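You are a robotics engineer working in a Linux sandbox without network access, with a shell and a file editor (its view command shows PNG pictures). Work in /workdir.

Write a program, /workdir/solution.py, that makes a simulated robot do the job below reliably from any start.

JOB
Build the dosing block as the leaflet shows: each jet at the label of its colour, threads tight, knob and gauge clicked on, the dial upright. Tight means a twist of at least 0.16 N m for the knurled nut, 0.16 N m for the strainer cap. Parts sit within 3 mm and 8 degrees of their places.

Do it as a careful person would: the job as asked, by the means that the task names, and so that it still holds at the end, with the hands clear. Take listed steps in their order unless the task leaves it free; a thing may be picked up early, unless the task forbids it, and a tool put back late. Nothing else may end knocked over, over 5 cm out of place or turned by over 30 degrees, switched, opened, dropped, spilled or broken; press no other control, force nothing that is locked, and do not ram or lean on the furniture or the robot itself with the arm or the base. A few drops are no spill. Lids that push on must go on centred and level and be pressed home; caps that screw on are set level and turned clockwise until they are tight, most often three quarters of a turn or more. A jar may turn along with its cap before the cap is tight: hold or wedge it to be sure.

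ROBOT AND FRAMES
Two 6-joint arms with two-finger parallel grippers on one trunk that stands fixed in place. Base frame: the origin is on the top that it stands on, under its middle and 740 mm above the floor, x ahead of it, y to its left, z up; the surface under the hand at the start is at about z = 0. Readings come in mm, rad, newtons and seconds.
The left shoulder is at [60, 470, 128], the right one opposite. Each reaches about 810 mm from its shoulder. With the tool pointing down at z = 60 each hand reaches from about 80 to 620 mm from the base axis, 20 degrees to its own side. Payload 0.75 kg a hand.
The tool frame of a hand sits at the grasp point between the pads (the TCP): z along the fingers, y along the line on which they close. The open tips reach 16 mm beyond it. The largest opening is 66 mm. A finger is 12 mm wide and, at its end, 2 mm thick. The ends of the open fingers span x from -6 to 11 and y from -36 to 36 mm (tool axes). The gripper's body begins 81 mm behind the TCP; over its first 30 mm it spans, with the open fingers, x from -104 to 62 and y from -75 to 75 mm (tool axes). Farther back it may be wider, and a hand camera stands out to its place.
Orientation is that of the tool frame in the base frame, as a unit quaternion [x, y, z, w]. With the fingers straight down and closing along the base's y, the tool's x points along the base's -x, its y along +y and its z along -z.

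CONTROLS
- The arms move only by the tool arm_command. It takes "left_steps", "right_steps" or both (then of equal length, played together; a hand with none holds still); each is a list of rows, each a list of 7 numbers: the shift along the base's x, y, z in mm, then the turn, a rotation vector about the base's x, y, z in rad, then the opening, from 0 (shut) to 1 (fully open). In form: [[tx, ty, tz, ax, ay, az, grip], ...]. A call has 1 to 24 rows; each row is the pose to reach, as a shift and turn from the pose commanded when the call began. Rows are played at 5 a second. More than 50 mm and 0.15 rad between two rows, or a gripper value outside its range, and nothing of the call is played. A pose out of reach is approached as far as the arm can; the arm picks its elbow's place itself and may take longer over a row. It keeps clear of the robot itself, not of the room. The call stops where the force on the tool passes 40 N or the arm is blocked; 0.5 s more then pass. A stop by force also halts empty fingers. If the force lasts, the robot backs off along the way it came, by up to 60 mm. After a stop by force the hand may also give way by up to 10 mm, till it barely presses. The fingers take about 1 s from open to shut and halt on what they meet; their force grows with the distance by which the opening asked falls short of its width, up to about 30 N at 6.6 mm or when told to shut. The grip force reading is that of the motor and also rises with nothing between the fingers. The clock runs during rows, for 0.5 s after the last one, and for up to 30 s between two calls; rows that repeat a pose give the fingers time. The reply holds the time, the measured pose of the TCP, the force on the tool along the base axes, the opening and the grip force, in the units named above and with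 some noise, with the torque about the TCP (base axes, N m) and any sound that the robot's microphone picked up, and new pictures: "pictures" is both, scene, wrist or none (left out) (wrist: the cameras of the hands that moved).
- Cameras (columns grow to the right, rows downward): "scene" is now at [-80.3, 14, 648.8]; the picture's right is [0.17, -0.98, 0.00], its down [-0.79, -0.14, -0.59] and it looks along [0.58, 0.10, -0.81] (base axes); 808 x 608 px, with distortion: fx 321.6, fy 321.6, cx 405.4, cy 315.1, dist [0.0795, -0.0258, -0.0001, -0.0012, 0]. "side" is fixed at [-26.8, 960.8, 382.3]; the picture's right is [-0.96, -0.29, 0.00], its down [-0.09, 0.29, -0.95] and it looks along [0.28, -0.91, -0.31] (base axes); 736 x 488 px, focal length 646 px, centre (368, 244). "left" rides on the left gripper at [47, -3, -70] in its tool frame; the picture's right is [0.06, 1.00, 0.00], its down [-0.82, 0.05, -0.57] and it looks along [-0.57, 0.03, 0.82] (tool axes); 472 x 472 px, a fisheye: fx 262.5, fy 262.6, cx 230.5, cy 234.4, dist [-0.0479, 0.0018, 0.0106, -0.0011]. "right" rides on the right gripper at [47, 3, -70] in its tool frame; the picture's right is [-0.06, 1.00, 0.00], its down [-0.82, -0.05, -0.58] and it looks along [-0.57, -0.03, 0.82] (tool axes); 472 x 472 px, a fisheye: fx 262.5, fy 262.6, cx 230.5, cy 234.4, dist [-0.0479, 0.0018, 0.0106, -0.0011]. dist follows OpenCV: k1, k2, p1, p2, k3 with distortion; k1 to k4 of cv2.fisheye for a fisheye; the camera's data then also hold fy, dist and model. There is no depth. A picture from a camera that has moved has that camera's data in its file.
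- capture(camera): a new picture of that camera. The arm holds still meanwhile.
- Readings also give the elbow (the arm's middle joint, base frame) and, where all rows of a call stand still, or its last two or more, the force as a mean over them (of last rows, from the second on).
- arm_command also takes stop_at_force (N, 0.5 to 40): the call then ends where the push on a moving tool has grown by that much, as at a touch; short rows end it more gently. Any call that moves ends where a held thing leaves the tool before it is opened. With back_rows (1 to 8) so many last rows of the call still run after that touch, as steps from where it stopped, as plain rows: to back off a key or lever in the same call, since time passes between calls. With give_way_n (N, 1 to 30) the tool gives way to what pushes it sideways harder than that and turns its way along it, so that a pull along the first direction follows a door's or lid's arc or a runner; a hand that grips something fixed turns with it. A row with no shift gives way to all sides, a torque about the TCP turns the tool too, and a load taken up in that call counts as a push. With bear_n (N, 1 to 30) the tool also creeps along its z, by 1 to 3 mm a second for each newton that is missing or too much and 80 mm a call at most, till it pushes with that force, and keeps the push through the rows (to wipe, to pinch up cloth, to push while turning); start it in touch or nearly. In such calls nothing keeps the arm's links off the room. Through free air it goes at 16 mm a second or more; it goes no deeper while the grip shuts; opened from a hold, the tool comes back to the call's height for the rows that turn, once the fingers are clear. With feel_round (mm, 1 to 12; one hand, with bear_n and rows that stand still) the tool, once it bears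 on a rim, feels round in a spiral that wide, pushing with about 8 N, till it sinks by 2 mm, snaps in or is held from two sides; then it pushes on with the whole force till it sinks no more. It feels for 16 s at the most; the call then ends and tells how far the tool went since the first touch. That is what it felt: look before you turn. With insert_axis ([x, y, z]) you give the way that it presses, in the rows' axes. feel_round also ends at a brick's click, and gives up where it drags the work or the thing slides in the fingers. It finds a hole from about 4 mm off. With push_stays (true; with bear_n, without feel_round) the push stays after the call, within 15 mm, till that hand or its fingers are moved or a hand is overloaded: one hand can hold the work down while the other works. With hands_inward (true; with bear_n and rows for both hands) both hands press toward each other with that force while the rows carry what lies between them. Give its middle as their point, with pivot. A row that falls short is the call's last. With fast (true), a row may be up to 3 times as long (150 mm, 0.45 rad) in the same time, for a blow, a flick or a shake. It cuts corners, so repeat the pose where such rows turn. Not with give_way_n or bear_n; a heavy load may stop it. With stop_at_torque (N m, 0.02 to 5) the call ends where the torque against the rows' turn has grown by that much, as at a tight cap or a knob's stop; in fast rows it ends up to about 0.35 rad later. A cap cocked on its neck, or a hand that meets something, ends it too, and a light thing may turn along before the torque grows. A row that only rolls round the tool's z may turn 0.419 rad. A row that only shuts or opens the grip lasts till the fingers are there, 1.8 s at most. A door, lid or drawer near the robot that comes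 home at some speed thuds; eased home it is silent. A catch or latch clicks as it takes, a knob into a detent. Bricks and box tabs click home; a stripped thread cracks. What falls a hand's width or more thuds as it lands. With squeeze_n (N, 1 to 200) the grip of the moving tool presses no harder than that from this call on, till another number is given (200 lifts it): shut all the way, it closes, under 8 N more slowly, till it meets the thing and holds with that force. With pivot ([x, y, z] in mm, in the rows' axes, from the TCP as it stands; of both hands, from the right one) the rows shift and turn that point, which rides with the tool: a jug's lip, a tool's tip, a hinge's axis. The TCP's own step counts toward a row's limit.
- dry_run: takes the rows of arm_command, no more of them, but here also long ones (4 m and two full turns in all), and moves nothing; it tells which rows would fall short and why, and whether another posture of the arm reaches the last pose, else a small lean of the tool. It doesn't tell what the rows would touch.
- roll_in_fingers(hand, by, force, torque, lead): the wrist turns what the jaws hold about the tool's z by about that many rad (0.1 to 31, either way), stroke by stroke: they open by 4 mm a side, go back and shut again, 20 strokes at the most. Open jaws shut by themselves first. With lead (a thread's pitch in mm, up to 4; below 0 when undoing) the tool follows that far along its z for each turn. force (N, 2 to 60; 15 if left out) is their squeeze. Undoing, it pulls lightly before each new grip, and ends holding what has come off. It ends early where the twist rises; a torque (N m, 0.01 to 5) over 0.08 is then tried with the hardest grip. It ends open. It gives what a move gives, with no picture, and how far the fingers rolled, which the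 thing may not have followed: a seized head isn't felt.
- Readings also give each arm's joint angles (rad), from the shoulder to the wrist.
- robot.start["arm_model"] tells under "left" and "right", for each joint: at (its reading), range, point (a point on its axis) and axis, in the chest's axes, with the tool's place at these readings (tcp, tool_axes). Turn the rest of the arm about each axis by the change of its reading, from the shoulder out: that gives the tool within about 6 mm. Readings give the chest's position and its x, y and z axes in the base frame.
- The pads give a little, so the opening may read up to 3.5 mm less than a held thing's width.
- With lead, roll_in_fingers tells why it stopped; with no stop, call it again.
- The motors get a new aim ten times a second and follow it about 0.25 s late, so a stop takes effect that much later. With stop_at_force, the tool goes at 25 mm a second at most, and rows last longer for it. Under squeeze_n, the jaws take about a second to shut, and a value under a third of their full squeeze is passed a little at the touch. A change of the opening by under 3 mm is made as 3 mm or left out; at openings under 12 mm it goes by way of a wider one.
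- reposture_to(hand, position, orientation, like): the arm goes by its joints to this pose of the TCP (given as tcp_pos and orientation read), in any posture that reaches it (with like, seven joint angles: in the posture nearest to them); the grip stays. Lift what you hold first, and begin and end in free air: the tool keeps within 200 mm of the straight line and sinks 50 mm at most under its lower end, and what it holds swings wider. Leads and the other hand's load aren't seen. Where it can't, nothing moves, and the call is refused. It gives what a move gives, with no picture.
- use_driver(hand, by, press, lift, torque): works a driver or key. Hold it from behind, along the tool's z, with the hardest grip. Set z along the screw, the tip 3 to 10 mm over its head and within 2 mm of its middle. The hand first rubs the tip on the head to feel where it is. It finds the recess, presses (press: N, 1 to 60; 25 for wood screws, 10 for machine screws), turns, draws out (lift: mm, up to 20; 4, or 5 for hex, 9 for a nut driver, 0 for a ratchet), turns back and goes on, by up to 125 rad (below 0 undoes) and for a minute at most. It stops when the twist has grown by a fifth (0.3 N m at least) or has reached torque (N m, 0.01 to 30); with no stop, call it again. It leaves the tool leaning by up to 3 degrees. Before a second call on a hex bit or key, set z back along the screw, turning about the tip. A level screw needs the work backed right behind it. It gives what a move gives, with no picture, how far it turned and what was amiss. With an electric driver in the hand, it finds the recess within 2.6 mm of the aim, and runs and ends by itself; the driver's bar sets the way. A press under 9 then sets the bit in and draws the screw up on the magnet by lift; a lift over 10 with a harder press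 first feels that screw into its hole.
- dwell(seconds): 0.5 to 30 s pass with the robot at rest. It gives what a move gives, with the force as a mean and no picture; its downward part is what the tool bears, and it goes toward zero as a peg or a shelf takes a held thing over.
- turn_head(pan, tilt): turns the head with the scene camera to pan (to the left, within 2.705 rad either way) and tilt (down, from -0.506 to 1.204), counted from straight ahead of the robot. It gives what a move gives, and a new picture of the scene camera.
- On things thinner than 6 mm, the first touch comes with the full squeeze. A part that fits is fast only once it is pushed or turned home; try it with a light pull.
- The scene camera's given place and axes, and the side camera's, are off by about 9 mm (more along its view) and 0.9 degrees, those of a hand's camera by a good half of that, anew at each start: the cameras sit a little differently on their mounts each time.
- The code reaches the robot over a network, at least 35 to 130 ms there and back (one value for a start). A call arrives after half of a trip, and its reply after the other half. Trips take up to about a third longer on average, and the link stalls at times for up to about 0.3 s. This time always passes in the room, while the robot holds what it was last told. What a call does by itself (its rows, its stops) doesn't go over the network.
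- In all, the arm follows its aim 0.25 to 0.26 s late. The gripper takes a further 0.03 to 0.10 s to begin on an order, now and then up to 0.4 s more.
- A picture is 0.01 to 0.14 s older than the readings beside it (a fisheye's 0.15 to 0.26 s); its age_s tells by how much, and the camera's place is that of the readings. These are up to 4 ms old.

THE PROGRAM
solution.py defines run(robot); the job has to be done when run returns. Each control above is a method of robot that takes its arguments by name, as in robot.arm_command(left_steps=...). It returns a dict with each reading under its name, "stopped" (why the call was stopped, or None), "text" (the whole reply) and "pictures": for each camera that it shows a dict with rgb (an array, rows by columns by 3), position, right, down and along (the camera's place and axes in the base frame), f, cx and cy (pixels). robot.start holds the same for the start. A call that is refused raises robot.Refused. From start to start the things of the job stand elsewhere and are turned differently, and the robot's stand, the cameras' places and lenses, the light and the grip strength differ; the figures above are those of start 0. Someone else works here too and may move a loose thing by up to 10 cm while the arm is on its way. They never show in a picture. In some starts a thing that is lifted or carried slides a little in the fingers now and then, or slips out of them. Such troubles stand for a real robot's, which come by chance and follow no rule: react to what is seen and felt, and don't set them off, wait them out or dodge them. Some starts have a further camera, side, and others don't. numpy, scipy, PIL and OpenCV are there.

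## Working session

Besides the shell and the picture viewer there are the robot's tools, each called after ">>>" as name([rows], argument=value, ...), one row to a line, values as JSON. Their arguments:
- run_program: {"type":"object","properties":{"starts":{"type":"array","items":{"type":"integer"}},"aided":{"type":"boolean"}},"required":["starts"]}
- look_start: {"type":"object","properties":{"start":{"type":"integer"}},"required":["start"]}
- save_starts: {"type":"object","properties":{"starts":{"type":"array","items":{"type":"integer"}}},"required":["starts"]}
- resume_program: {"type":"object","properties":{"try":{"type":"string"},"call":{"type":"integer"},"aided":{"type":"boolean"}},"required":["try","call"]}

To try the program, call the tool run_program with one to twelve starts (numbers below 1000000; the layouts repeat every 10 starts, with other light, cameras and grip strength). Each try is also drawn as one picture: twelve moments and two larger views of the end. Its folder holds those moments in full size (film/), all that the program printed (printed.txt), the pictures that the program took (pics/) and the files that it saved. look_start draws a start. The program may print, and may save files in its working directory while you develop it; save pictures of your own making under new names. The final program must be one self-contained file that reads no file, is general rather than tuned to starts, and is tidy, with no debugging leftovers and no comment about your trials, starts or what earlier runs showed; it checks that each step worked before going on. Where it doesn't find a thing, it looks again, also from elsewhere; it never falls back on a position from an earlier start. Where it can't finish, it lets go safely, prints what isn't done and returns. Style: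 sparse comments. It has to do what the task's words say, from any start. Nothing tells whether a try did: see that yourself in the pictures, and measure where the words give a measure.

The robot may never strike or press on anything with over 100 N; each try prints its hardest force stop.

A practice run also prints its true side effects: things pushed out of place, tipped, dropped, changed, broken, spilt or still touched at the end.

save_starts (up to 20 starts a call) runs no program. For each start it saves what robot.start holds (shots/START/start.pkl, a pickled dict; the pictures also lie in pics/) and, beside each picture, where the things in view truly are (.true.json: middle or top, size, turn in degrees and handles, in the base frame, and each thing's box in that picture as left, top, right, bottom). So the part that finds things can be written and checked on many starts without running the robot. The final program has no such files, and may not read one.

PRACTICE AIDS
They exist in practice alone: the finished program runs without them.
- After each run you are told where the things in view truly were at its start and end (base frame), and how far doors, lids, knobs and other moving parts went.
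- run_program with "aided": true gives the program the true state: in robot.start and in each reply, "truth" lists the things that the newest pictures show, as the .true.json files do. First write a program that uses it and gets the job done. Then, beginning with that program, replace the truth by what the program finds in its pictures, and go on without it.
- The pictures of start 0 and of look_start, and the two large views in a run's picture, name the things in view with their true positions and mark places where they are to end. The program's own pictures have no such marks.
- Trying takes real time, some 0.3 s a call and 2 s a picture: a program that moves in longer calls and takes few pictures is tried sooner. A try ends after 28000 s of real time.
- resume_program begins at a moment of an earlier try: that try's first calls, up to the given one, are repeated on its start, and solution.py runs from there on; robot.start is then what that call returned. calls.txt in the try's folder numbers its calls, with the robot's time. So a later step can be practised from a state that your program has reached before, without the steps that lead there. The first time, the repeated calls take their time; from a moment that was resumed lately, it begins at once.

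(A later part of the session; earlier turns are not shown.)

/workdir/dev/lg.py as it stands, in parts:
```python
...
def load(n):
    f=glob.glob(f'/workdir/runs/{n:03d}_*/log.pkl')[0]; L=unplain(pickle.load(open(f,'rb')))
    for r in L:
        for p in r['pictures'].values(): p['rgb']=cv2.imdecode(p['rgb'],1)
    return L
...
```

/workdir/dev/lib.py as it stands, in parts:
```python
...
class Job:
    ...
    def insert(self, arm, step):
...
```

```bash
cd /workdir; cut -c1-140 runs/019_start0/printed.txt | sed -n 1,90p
```

```text
[779] checkpoint 12
[785] seen mesh strainer [ 323.97 -113.27    5.32] 0.61 0.87 -0.0
[791] gripped 18.5 [ 1.89 -0.78 38.18]
[792] spot [142.5 -82.5   1. ] -1.25
[796] held [0.59, 0.6] [ 1.47 -0.15 38.6 ] moved [-0.41 -0.15  0.43 -0.04 -0.1   0.  ] axis [  0.98  -0.04 -57.29]
[813] put down [143.01 -82.19   1.21] [-0.23 -0.12 57.3 ]
[820] seen mesh strainer [139.38 -80.35   0.86] 0.27 0.82 -0.0
[824] gripped 18.2 [ 2.73  0.38 37.58]
[829] held [0.89, 0.85] [ 1.84 -0.01 34.2 ] moved [-0.88 -0.01 -3.38  0.07 -0.61 -0.  ] axis [  1.67   0.07 -57.28]
[829] block 0.96 0.59 [-0.17  0.85 -2.26] [ 0.46 -0.04  0.14]
[829] block 0.95 0.59 [ 0.02  0.07 -0.01] [ 0.15 -0.03 -0.  ]
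[841] foot [-0.21  0.39 38.14] entry 49.7 seat 33.0
[841] checkpoint 12
[850] block 0.76 0.63 [0.04 0.11 0.11] [ 0.05 -0.09 -0.08]
[850] block 0.76 0.63 [ 0.01  0.   -0.02] [ 0.   -0.03 -0.  ]
[850] PLACED mesh strainer 0.87 [-1.17 -0.3   5.96] [-1.34  2.12 -0.  ]
[850] checkpoint 13
[856] seen strainer cap [ 332.8  -203.3     4.72] 0.4 0.68 0.0
[863] gripped 36.3 [-0.   -0.12 33.21]
[864] spot [142.5 -70.    1. ] -1.26
[868] held [0.81, 0.8] [-0.61 -0.11 32.84] moved [-0.61 -0.11 -0.37 -0.06 -0.22  0.  ] axis [  0.04  -0.06 -57.3 ]
[882] put down [141.37 -69.19   0.64] [ 0.17 -0.14 57.3 ]
[889] seen strainer cap [139.21 -69.14   1.95] 1.93 0.88 0.02
[896] gripped 36.6 [-1.28  1.5  30.33]
[901] held [0.8, 0.81] [-1.63  0.23 29.22] moved [-0.36  0.23 -1.11 -0.07  0.43  0.  ] axis [  0.78  -0.07 -57.29]
[901] block 0.96 0.52 [ 0.26 -0.34  0.31] [-0.23 -0.19  0.11]
[901] block 0.95 0.52 [ 0.03 -0.04 -0.11] [-0.06 -0.07 -0.  ]
[911] foot [-0.43 -0.09 46.65] entry 49.7 seat 35.0
[911] checkpoint 13
[923]  turn 1.6 0.0 [ 6.5 -4.8 -0.1] 46.34 [ 0.66 -0.48]
[924]  turn 0.69 0.03 [ 3.1 -2.1  0.7] 46.21 [ 0.49 -0.7 ]
[925]  turn -0.22 -0.01 [-1.7  3.3 -3.1] 46.01 [ 0.22 -1.09]
[926]  turn -1.11 0.06 [ 6.3 -5.1 -0.3] 46.02 [-0.02 -1.2 ]
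[927]  turn -2.02 -0.01 [ 5.6 -5.1  1.1] 45.93 [-0.05 -1.11]
[928]  turn -2.56 -0.02 [ 6.5 -5.   3.5] 45.78 [ 0.02 -1.27]
[935]  turn 1.66 0.04 [ 0.3 -0.2  3.2] 45.7 [ 0.14 -0.43]
[936]  turn 0.76 0.05 [-2.8  2.5 -0.2] 45.49 [ 0.27 -0.39]
[937]  turn -0.13 0.02 [ 1.3 -0.6  0.7] 45.18 [ 0.22 -0.53]
[938]  turn -1.03 0.07 [ 1.2 -1.3  6.9] 44.76 [ 0.13 -0.53]
[939]  turn -1.94 -0.0 [ 1.2 -1.4  3.3] 44.55 [ 0.25 -0.65]
[940]  turn -2.55 -0.02 [ 1.1 -1.5  3. ] 44.36 [ 0.21 -0.69]
[947]  turn 1.65 0.0 [-2.8  1.8  5.4] 43.75 [ 0.24 -0.14]
[948]  turn 0.74 0.01 [-2.4  2.   3.6] 43.69 [ 0.02 -0.27]
[949]  turn -0.15 0.05 [-4.5  5.1  0.4] 43.49 [-0.06 -0.3 ]
[950]  turn -1.06 0.05 [-3.1  3.6  0.4] 43.38 [-0.21 -0.36]
[951]  turn -1.96 -0.02 [ 2.7 -1.6  5.7] 43.06 [-0.19 -0.4 ]
[952]  turn -2.55 -0.01 [0. 1. 0.] 42.97 [-0.2 -0.3]
[959]  turn 1.67 -0.02 [-4.1  3.7  0.3] 43.04 [0.54 0.39]
[960]  turn 0.77 0.13 [-4.   3.9  0.3] 42.55 [0.3  0.44]
[961]  nudge 0.72 -0.03 [-5.7  5.   0. ] 42.55
[962]  turn -0.18 0.04 [-3.9  2.7  0. ] 42.47 [0.13 0.36]
[963]  turn -1.07 0.14 [-5.2  5.5 -0.3] 42.62 [0.1  0.17]
[964]  nudge -1.11 0.12 [-0.7  1.8 -0.1] 42.62
[965] STOPPED stopped in row 4 (left hand): the torque grew by the amount asked; the commanded pose is now the measured one
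[965]  turn -1.46 -0.2 [-2.6  2.8  0. ] 42.51 [-0.15 -0.04]
[966]  nudge -1.46 0.16 [ 1.5 -0.9  1.8] 42.51
[967]  nudge -1.47 0.42 [-0.3 -1.2  1.1] 42.51
[968]  nudge -1.49 0.57 [-4.5  3.4 -0.1] 42.62
[973] block 0.83 0.81 [ 0.21  0.5  -0.05] [-0.27  0.34  0.01]
[973] block 0.83 0.81 [-0.01 -0.01 -0.11] [-0.04  0.03  0.  ]
[973] PLACED strainer cap 0.81 [0.23 0.23 7.66] [-0.25 -0.1   0.  ]
[973] checkpoint 14
[979] seen gauge [ 131.79 -184.94    0.48] 0.36 0.76 -171.89
[982] seen gauge [ 131.74 -184.2     0.19] 0.57 0.77 -172.01
[988] gripped 44.6 [ 3.1  -1.21 37.53]
[989] spot [142.5 -70.    1. ] -1.27
[993] held [0.62, 0.63] [ 4.29 -0.45 35.77] moved [ 1.19 -0.45 -1.76  0.77  1.88 -0.73] axis [ -1.31   0.77 -57.28]
[1007] put down [143.97 -70.38   3.39] [-0.14  0.02 57.3 ]
[1014] seen gauge [141.56 -67.2    1.64] 1.94 0.72 179.07
[1017] seen gauge [142.51 -65.7    2.86] 0.7 0.64 -179.61
[1029] gripped 44.6 [ 3.43 -0.42 35.82]
[1034] held [0.86, 0.84] [ 3.6  -0.12 35.08] moved [ 0.17 -0.12 -0.74 -0.05  0.69  1.98] axis [ -1.25  -0.08 -57.29]
[1034] block 0.96 0.62 [-0.3  -0.62  0.1 ] [ 0.13  0.07 -0.02]
[1034] block 0.97 0.62 [-0.07  0.05  0.21] [0.08 0.02 0.04]
[1044] foot [-1.06 -0.04 37.06] entry 45.6 seat 33.0
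[1044] checkpoint 14
[1045] [-0.1  2.3 12.7] 36.95 []
[1046] [-0.1  4.1 18.4] 36.64 []
[1047] [-1.1  4.2 19.1] 36.6 []
[1048] [-2.3  7.8 19.1] 35.7 ['heard: snap']
[1049] [-1.8  7.8 21.9] 35.69 []
[1050] [-2.5  8.5 25.3] 35.69 []
[1051] [-3.7  9.4 27.1] 35.59 []
[1052] [-2.9  9.3 31.4] 35.43 []
[1063] block 0.68 0.74 [ 0.31 -0.15  0.04] [ 0.03 -0.21  0.06]
[1063] block 0.68 0.74 [ 0.01 -0.    0.01] [ 0.02 -0.04  0.02]
[1063] PLACED gauge 0.67 [-0.73  0.02  3.24] [0.14 0.44 1.54]
[1063] checkpoint 15
[1070] seen flow knob [ 221.24 -142.29    6.28] 0.66 0.82 0.0
[1076] seen flow knob [ 221.54 -141.98    6.25] 0.35 0.86 0.0
```

View /workdir/runs/019_start0/film.png

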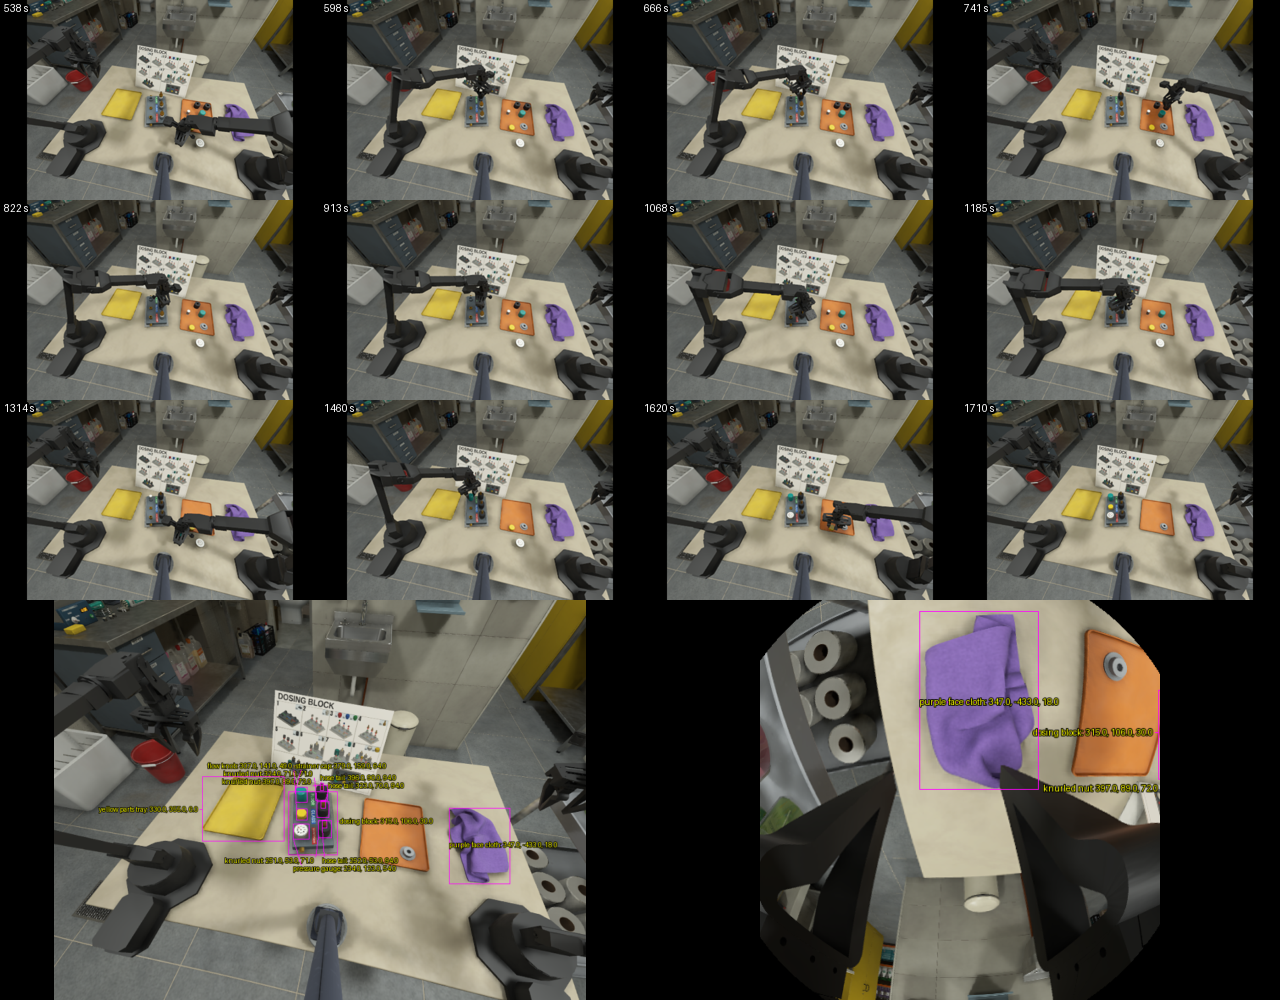

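```bash
cd /workdir/dev; python - <<'E'
from lg import *
for k in (17,19):
  L=load(k); last=None
  for r in L:
    t=[(t['name'][:7],t['centre'],t['yaw']) for t in r.get('truth',[]) if t['name']=='dosing block' or (t['name']=='knurled nut' and t['centre'][2]>60)]
    t=sorted(t)
    if t!=last and len(t)>1 and (k==19 or r['n']>480): print(k,r['n'],[(n,*map(int,c),int(y)) for n,c,y in t])
    last=t
E
```

```text
17 481 [('dosing ', 315, 106, 30, -166), ('knurled', 397, 88, 73, 161)]
17 482 [('dosing ', 315, 106, 30, -166), ('knurled', 397, 88, 73, 109)]
17 483 [('dosing ', 315, 106, 30, -166), ('knurled', 397, 88, 73, 58)]
17 484 [('dosing ', 315, 106, 30, -166), ('knurled', 397, 88, 73, 6)]
17 485 [('dosing ', 315, 106, 30, -166), ('knurled', 397, 88, 73, -35)]
17 495 [('dosing ', 315, 106, 30, -166), ('knurled', 397, 88, 73, -34)]
17 496 [('dosing ', 315, 106, 30, -166), ('knurled', 397, 88, 72, -86)]
17 497 [('dosing ', 315, 106, 30, -166), ('knurled', 397, 88, 72, -137)]
17 498 [('dosing ', 315, 106, 30, -166), ('knurled', 397, 89, 72, 171)]
17 499 [('dosing ', 315, 106, 30, -166), ('knurled', 397, 88, 72, 120)]
17 500 [('dosing ', 315, 106, 30, -166), ('knurled', 397, 88, 72, 68)]
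17 501 [('dosing ', 315, 106, 30, -166), ('knurled', 397, 88, 71, 29)]
17 502 [('dosing ', 315, 106, 30, -166), ('knurled', 397, 88, 71, 26)]
17 503 [('dosing ', 315, 106, 30, -166), ('knurled', 397, 88, 71, 23)]
17 524 [('dosing ', 315, 106, 30, -166), ('knurled', 397, 88, 71, 23), ('knurled', 409, -251, 171, -91)]
17 525 [('dosing ', 315, 106, 30, -166), ('knurled', 151, -66, 173, -60), ('knurled', 397, 88, 71, 23)]
17 526 [('dosing ', 315, 106, 30, -166), ('knurled', 141, -68, 68, -59), ('knurled', 397, 88, 71, 23)]
17 527 [('dosing ', 315, 106, 30, -166), ('knurled', 141, -68, 67, -59), ('knurled', 397, 88, 71, 23)]
17 528 [('dosing ', 315, 106, 30, -166), ('knurled', 397, 88, 71, 23)]
17 557 [('dosing ', 315, 106, 30, -166), ('knurled', 147, -60, 185, -60), ('knurled', 397, 88, 71, 23)]
17 558 [('dosing ', 315, 106, 30, -166), ('knurled', 325, 72, 166, -16), ('knurled', 397, 88, 71, 23)]
17 559 [('dosing ', 315, 106, 30, -166), ('knurled', 323, 71, 156, -16), ('knurled', 397, 88, 71, 23)]
17 560 [('dosing ', 315, 106, 30, -166), ('knurled', 320, 72, 158, -96), ('knurled', 397, 88, 71, 23)]
17 561 [('dosing ', 315, 106, 30, -166), ('knurled', 320, 73, 159, -171), ('knurled', 397, 88, 71, 23)]
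17 562 [('dosing ', 315, 106, 30, -166), ('knurled', 321, 73, 159, -171), ('knurled', 397, 88, 71, 23)]
17 563 [('dosing ', 315, 106, 30, -166), ('knurled', 321, 72, 159, -171), ('knurled', 397, 88, 71, 23)]
17 564 [('dosing ', 315, 106, 30, -166), ('knurled', 323, 72, 159, -171), ('knurled', 397, 88, 71, 23)]
17 565 [('dosing ', 315, 106, 30, -166), ('knurled', 323, 71, 158, -171), ('knurled', 397, 88, 71, 23)]
17 566 [('dosing ', 315, 106, 30, -166), ('knurled', 323, 72, 155, -171), ('knurled', 397, 88, 71, 23)]
17 567 [('dosing ', 315, 106, 30, -166), ('knurled', 322, 73, 155, -171), ('knurled', 397, 88, 71, 23)]
17 568 [('dosing ', 315, 106, 30, -166), ('knurled', 322, 70, 155, -91), ('knurled', 397, 88, 71, 23)]
17 569 [('dosing ', 315, 106, 30, -166), ('knurled', 323, 73, 155, -16), ('knurled', 397, 88, 71, 23)]
17 570 [('dosing ', 315, 106, 30, -166), ('knurled', 323, 73, 156, -15), ('knurled', 397, 88, 71, 23)]
17 571 [('dosing ', 315, 106, 30, -166), ('knurled', 322, 71, 158, -15), ('knurled', 397, 88, 71, 23)]
17 573 [('dosing ', 315, 106, 30, -166), ('knurled', 324, 71, 158, -15), ('knurled', 397, 88, 71, 23)]
17 575 [('dosing ', 315, 106, 30, -166), ('knurled', 323, 72, 158, -16), ('knurled', 397, 88, 71, 23)]
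17 577 [('dosing ', 315, 106, 30, -166), ('knurled', 323, 69, 112, -16), ('knurled', 397, 88, 71, 23)]
17 578 [('dosing ', 315, 106, 30, -166), ('knurled', 323, 69, 91, -16), ('knurled', 397, 88, 71, 23)]
17 579 [('dosing ', 315, 106, 30, -166), ('knurled', 322, 70, 85, -16), ('knurled', 397, 88, 71, 23)]
17 580 [('dosing ', 315, 106, 30, -166), ('knurled', 322, 70, 80, -16), ('knurled', 397, 88, 71, 23)]
17 581 [('dosing ', 315, 106, 30, -166), ('knurled', 322, 70, 79, -16), ('knurled', 397, 88, 71, 23)]
17 584 [('dosing ', 315, 106, 30, -166), ('knurled', 324, 71, 76, -67), ('knurled', 397, 89, 71, 23)]
17 585 [('dosing ', 315, 106, 30, -166), ('knurled', 324, 71, 75, -119), ('knurled', 397, 89, 71, 23)]
17 586 [('dosing ', 315, 106, 30, -166), ('knurled', 324, 71, 75, -166), ('knurled', 397, 89, 71, 23)]
17 596 [('dosing ', 315, 106, 30, -166), ('knurled', 324, 71, 75, 143), ('knurled', 397, 89, 71, 23)]
17 597 [('dosing ', 315, 106, 30, -166), ('knurled', 324, 71, 75, 92), ('knurled', 397, 89, 71, 23)]
17 598 [('dosing ', 315, 106, 30, -166), ('knurled', 324, 71, 75, 41), ('knurled', 397, 89, 71, 23)]
17 599 [('dosing ', 315, 106, 30, -166), ('knurled', 324, 71, 74, -11), ('knurled', 397, 89, 71, 23)]
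17 600 [('dosing ', 315, 106, 30, -166), ('knurled', 324, 71, 74, -62), ('knurled', 397, 89, 71, 23)]
17 601 [('dosing ', 315, 106, 30, -166), ('knurled', 324, 71, 74, -103), ('knurled', 397, 89, 71, 23)]
17 609 [('dosing ', 315, 106, 30, -166), ('knurled', 324, 71, 74, -154), ('knurled', 397, 89, 71, 23)]
17 610 [('dosing ', 315, 106, 30, -166), ('knurled', 324, 71, 74, 155), ('knurled', 397, 89, 71, 23)]
17 611 [('dosing ', 315, 106, 30, -166), ('knurled', 324, 71, 73, 103), ('knurled', 397, 89, 71, 23)]
17 612 [('dosing ', 315, 106, 30, -166), ('knurled', 324, 71, 73, 52), ('knurled', 397, 89, 71, 23)]
17 613 [('dosing ', 315, 106, 30, -166), ('knurled', 324, 71, 73, 0), ('knurled', 397, 89, 71, 23)]
17 614 [('dosing ', 315, 106, 30, -166), ('knurled', 324, 71, 73, -41), ('knurled', 397, 89, 71, 23)]
17 615 [('dosing ', 315, 106, 30, -166), ('knurled', 324, 71, 73, -42), ('knurled', 397, 89, 71, 23)]
17 625 [('dosing ', 315, 106, 30, -166), ('knurled', 324, 71, 73, -93), ('knurled', 397, 89, 71, 23)]
17 626 [('dosing ', 315, 106, 30, -166), ('knurled', 324, 71, 72, -145), ('knurled', 397, 89, 71, 23)]
17 627 [('dosing ', 315, 106, 30, -166), ('knurled', 324, 71, 72, 164), ('knurled', 397, 89, 71, 23)]
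17 628 [('dosing ', 315, 106, 30, -166), ('knurled', 324, 71, 72, 112), ('knurled', 397, 89, 71, 23)]
17 629 [('dosing ', 315, 106, 30, -166), ('knurled', 324, 71, 72, 60), ('knurled', 397, 89, 71, 23)]
17 630 [('dosing ', 315, 106, 30, -166), ('knurled', 324, 71, 72, 19), ('knurled', 397, 89, 71, 23)]
17 636 [('dosing ', 315, 106, 30, -166), ('knurled', 324, 71, 72, 21), ('knurled', 397, 89, 71, 23)]
17 637 [('dosing ', 315, 106, 30, -166), ('knurled', 324, 71, 71, -17), ('knurled', 397, 89, 71, 23)]
17 639 [('dosing ', 315, 106, 30, -166), ('knurled', 324, 71, 71, -19), ('knurled', 397, 89, 71, 23)]
17 640 [('dosing ', 315, 106, 30, -166), ('knurled', 324, 71, 71, -22), ('knurled', 397, 89, 71, 23)]
17 641 [('dosing ', 315, 106, 30, -166), ('knurled', 324, 71, 71, -21), ('knurled', 397, 89, 71, 23)]
17 659 [('dosing ', 315, 106, 30, -166), ('knurled', 324, 71, 71, -21), ('knurled', 397, 89, 71, 23), ('knurled', 413, -181, 168, -91)]
17 660 [('dosing ', 315, 106, 30, -166), ('knurled', 147, -67, 177, -60), ('knurled', 324, 71, 71, -21), ('knurled', 397, 89, 71, 23)]
17 661 [('dosing ', 315, 106, 30, -166), ('knurled', 145, -70, 65, -59), ('knurled', 324, 71, 71, -21), ('knurled', 397, 89, 71, 23)]
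17 662 [('dosing ', 315, 106, 30, -166), ('knurled', 145, -70, 64, -59), ('knurled', 324, 71, 71, -21), ('knurled', 397, 89, 71, 23)]
17 663 [('dosing ', 315, 106, 30, -166), ('knurled', 324, 71, 71, -21), ('knurled', 397, 89, 71, 23)]
17 693 [('dosing ', 315, 106, 30, -166), ('knurled', 149, -63, 185, -60), ('knurled', 324, 71, 71, -21), ('knurled', 397, 89, 71, 23)]
17 694 [('dosing ', 315, 106, 30, -166), ('knurled', 253, 55, 166, -76), ('knurled', 324, 71, 71, -21), ('knurled', 397, 89, 71, 23)]
17 695 [('dosing ', 315, 106, 30, -166), ('knurled', 251, 53, 158, -76), ('knurled', 324, 71, 71, -21), ('knurled', 397, 89, 71, 23)]
17 696 [('dosing ', 315, 106, 30, -166), ('knurled', 253, 55, 157, 4), ('knurled', 324, 71, 71, -21), ('knurled', 397, 89, 71, 23)]
17 697 [('dosing ', 315, 106, 30, -166), ('knurled', 251, 55, 158, 77), ('knurled', 324, 71, 71, -21), ('knurled', 397, 89, 71, 23)]
17 698 [('dosing ', 315, 106, 30, -166), ('knurled', 251, 54, 160, -2), ('knurled', 324, 71, 71, -21), ('knurled', 397, 89, 71, 23)]
17 699 [('dosing ', 315, 106, 30, -166), ('knurled', 252, 54, 160, -77), ('knurled', 324, 71, 71, -21), ('knurled', 397, 89, 71, 23)]
17 701 [('dosing ', 315, 106, 30, -166), ('knurled', 252, 52, 160, -77), ('knurled', 324, 71, 71, -21), ('knurled', 397, 89, 71, 23)]
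17 702 [('dosing ', 315, 106, 30, -166), ('knurled', 251, 53, 160, -77), ('knurled', 324, 71, 71, -21), ('knurled', 397, 89, 71, 23)]
17 703 [('dosing ', 315, 106, 30, -166), ('knurled', 252, 53, 160, -77), ('knurled', 324, 71, 71, -21), ('knurled', 397, 89, 71, 23)]
17 705 [('dosing ', 315, 106, 30, -166), ('knurled', 253, 53, 159, -77), ('knurled', 324, 71, 71, -21), ('knurled', 397, 89, 71, 23)]
17 707 [('dosing ', 315, 106, 30, -166), ('knurled', 252, 51, 114, -77), ('knurled', 324, 71, 71, -21), ('knurled', 397, 89, 71, 23)]
17 708 [('dosing ', 315, 106, 30, -166), ('knurled', 251, 52, 93, -77), ('knurled', 324, 71, 71, -21), ('knurled', 397, 89, 71, 23)]
17 709 [('dosing ', 315, 106, 30, -166), ('knurled', 252, 54, 86, -76), ('knurled', 324, 71, 71, -21), ('knurled', 397, 89, 71, 23)]
17 710 [('dosing ', 315, 106, 30, -166), ('knurled', 252, 54, 83, -76), ('knurled', 324, 71, 71, -21), ('knurled', 397, 89, 71, 23)]
17 711 [('dosing ', 315, 106, 30, -166), ('knurled', 252, 54, 81, -76), ('knurled', 324, 71, 71, -21), ('knurled', 397, 89, 71, 23)]
17 712 [('dosing ', 315, 106, 30, -166), ('knurled', 252, 53, 80, -76), ('knurled', 324, 71, 71, -21), ('knurled', 397, 89, 71, 23)]
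17 713 [('dosing ', 315, 106, 30, -166), ('knurled', 252, 54, 78, -76), ('knurled', 324, 71, 71, -21), ('knurled', 397, 89, 71, 23)]
17 714 [('dosing ', 315, 106, 30, -166), ('knurled', 251, 53, 77, -76), ('knurled', 324, 71, 71, -21), ('knurled', 397, 89, 71, 23)]
17 715 [('dosing ', 315, 106, 30, -166), ('knurled', 251, 53, 76, -76), ('knurled', 324, 71, 71, -21), ('knurled', 397, 89, 71, 23)]
17 717 [('dosing ', 315, 106, 30, -166), ('knurled', 251, 53, 76, -128), ('knurled', 324, 71, 71, -21), ('knurled', 397, 89, 71, 23)]
17 718 [('dosing ', 315, 106, 30, -166), ('knurled', 251, 53, 75, -179), ('knurled', 324, 71, 71, -21), ('knurled', 397, 89, 71, 23)]
17 719 [('dosing ', 315, 106, 30, -166), ('knurled', 251, 53, 75, 140), ('knurled', 324, 71, 71, -21), ('knurled', 397, 89, 71, 23)]
17 725 [('dosing ', 315, 106, 30, -166), ('knurled', 251, 53, 75, 141), ('knurled', 324, 71, 71, -21), ('knurled', 397, 89, 71, 23)]
17 726 [('dosing ', 315, 106, 30, -166), ('knurled', 251, 53, 75, 89), ('knurled', 324, 71, 71, -21), ('knurled', 397, 89, 71, 23)]
17 727 [('dosing ', 315, 106, 30, -166), ('knurled', 251, 53, 75, 38), ('knurled', 324, 71, 71, -21), ('knurled', 397, 89, 71, 23)]
17 728 [('dosing ', 315, 106, 30, -166), ('knurled', 251, 53, 75, -13), ('knurled', 324, 71, 71, -21), ('knurled', 397, 89, 71, 23)]
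17 729 [('dosing ', 315, 106, 30, -166), ('knurled', 251, 53, 74, -64), ('knurled', 324, 71, 71, -21), ('knurled', 397, 89, 71, 23)]
17 730 [('dosing ', 315, 106, 30, -166), ('knurled', 251, 53, 74, -116), ('knurled', 324, 71, 71, -21), ('knurled', 397, 89, 71, 23)]
17 731 [('dosing ', 315, 106, 30, -166), ('knurled', 251, 53, 74, -157), ('knurled', 324, 71, 71, -21), ('knurled', 397, 89, 71, 23)]
17 741 [('dosing ', 315, 106, 30, -166), ('knurled', 251, 53, 74, -156), ('knurled', 324, 71, 71, -21), ('knurled', 397, 89, 71, 23)]
17 742 [('dosing ', 315, 106, 30, -166), ('knurled', 251, 53, 74, 153), ('knurled', 324, 71, 71, -21), ('knurled', 397, 89, 71, 23)]
17 743 [('dosing ', 315, 106, 30, -166), ('knurled', 251, 53, 74, 101), ('knurled', 324, 71, 71, -21), ('knurled', 397, 89, 71, 23)]
17 744 [('dosing ', 315, 106, 30, -166), ('knurled', 251, 53, 73, 50), ('knurled', 324, 71, 71, -21), ('knurled', 397, 89, 71, 23)]
17 745 [('dosing ', 315, 106, 30, -166), ('knurled', 251, 53, 73, -2), ('knurled', 324, 71, 71, -21), ('knurled', 397, 89, 71, 23)]
17 746 [('dosing ', 315, 106, 30, -166), ('knurled', 251, 53, 73, -54), ('knurled', 324, 71, 71, -21), ('knurled', 397, 89, 71, 23)]
17 747 [('dosing ', 315, 106, 30, -166), ('knurled', 251, 53, 73, -94), ('knurled', 324, 71, 71, -21), ('knurled', 397, 89, 71, 23)]
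17 755 [('dosing ', 315, 106, 30, -166), ('knurled', 251, 53, 73, -145), ('knurled', 324, 71, 71, -21), ('knurled', 397, 89, 71, 23)]
17 756 [('dosing ', 315, 106, 30, -166), ('knurled', 251, 53, 72, 164), ('knurled', 324, 71, 71, -21), ('knurled', 397, 89, 71, 23)]
17 757 [('dosing ', 315, 106, 30, -166), ('knurled', 251, 53, 72, 112), ('knurled', 324, 71, 71, -21), ('knurled', 397, 89, 71, 23)]
17 758 [('dosing ', 315, 106, 30, -166), ('knurled', 251, 53, 72, 61), ('knurled', 324, 71, 71, -21), ('knurled', 397, 89, 71, 23)]
17 759 [('dosing ', 315, 106, 30, -166), ('knurled', 251, 53, 72, 9), ('knurled', 324, 71, 71, -21), ('knurled', 397, 89, 71, 23)]
17 760 [('dosing ', 315, 106, 30, -166), ('knurled', 251, 53, 72, -31), ('knurled', 324, 71, 71, -21), ('knurled', 397, 89, 71, 23)]
17 771 [('dosing ', 315, 106, 30, -166), ('knurled', 251, 53, 71, -63), ('knurled', 324, 71, 71, -21), ('knurled', 397, 89, 71, 23)]
17 773 [('dosing ', 315, 106, 30, -166), ('knurled', 251, 53, 71, -65), ('knurled', 324, 71, 71, -21), ('knurled', 397, 89, 71, 23)]
17 774 [('dosing ', 315, 106, 30, -166), ('knurled', 251, 53, 71, -68), ('knurled', 324, 71, 71, -21), ('knurled', 397, 89, 71, 23)]
19 0 [('dosing ', 315, 106, 30, -166), ('knurled', 251, 53, 71, -67), ('knurled', 324, 71, 71, -20), ('knurled', 397, 89, 72, 26)]
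19 923 [('dosing ', 315, 106, 30, -166), ('knurled', 251, 53, 71, -67), ('knurled', 324, 71, 71, -20), ('knurled', 396, 89, 72, 26)]
19 1136 [('dosing ', 315, 106, 30, -166), ('knurled', 251, 53, 71, -67), ('knurled', 324, 71, 71, -20), ('knurled', 397, 89, 72, 26)]
```

```bash
cd /workdir/dev; python - <<'E'
import json,glob
for s in range(20):
    T={}
    for f in glob.glob(f'/workdir/shots/{s}/pics/*.true.json'):
        for t in json.load(open(f))['things']: T[(t['name'],tuple(t['centre']))]=t
    print(s,[(t['name'],[int(x) for x in t['centre']],int(t['yaw']),t['tilt']) for t in T.values() if (t.get('tilt',0)>2 and 'cloth' not in t['name'] and 'leaf' not in t['name']) or (s<10 and ('gauge' in t['name'] or 'leaf' in t['name']))])
E
python - <<'E'
import sys,os; sys.path.insert(0,'/workdir/dev')
from lg import *
L=load(19); r=[r for r in L if 'heard' in r['text']][0]; print([ (k,r[k]) for k in r if k not in L[5]])
E
```

```text
0 []
1 []
2 []
3 []
4 []
5 [('blue jet', [330, 486, 13], -172, 90)]
6 []
7 [('blue jet', [285, 484, 9], -1, 90)]
8 []
9 [('blue jet', [319, 450, 13], 54, 5)]
10 []
11 []
12 []
13 []
14 []
15 [('blue jet', [330, 486, 13], -172, 90)]
16 []
17 [('blue jet', [285, 484, 9], -1, 90)]
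18 []
19 [('blue jet', [319, 450, 13], 54, 5)]
[("left joints allow a turn about the tool's z of", [1.571, -4.363]), ('heard', 'snap')]
```

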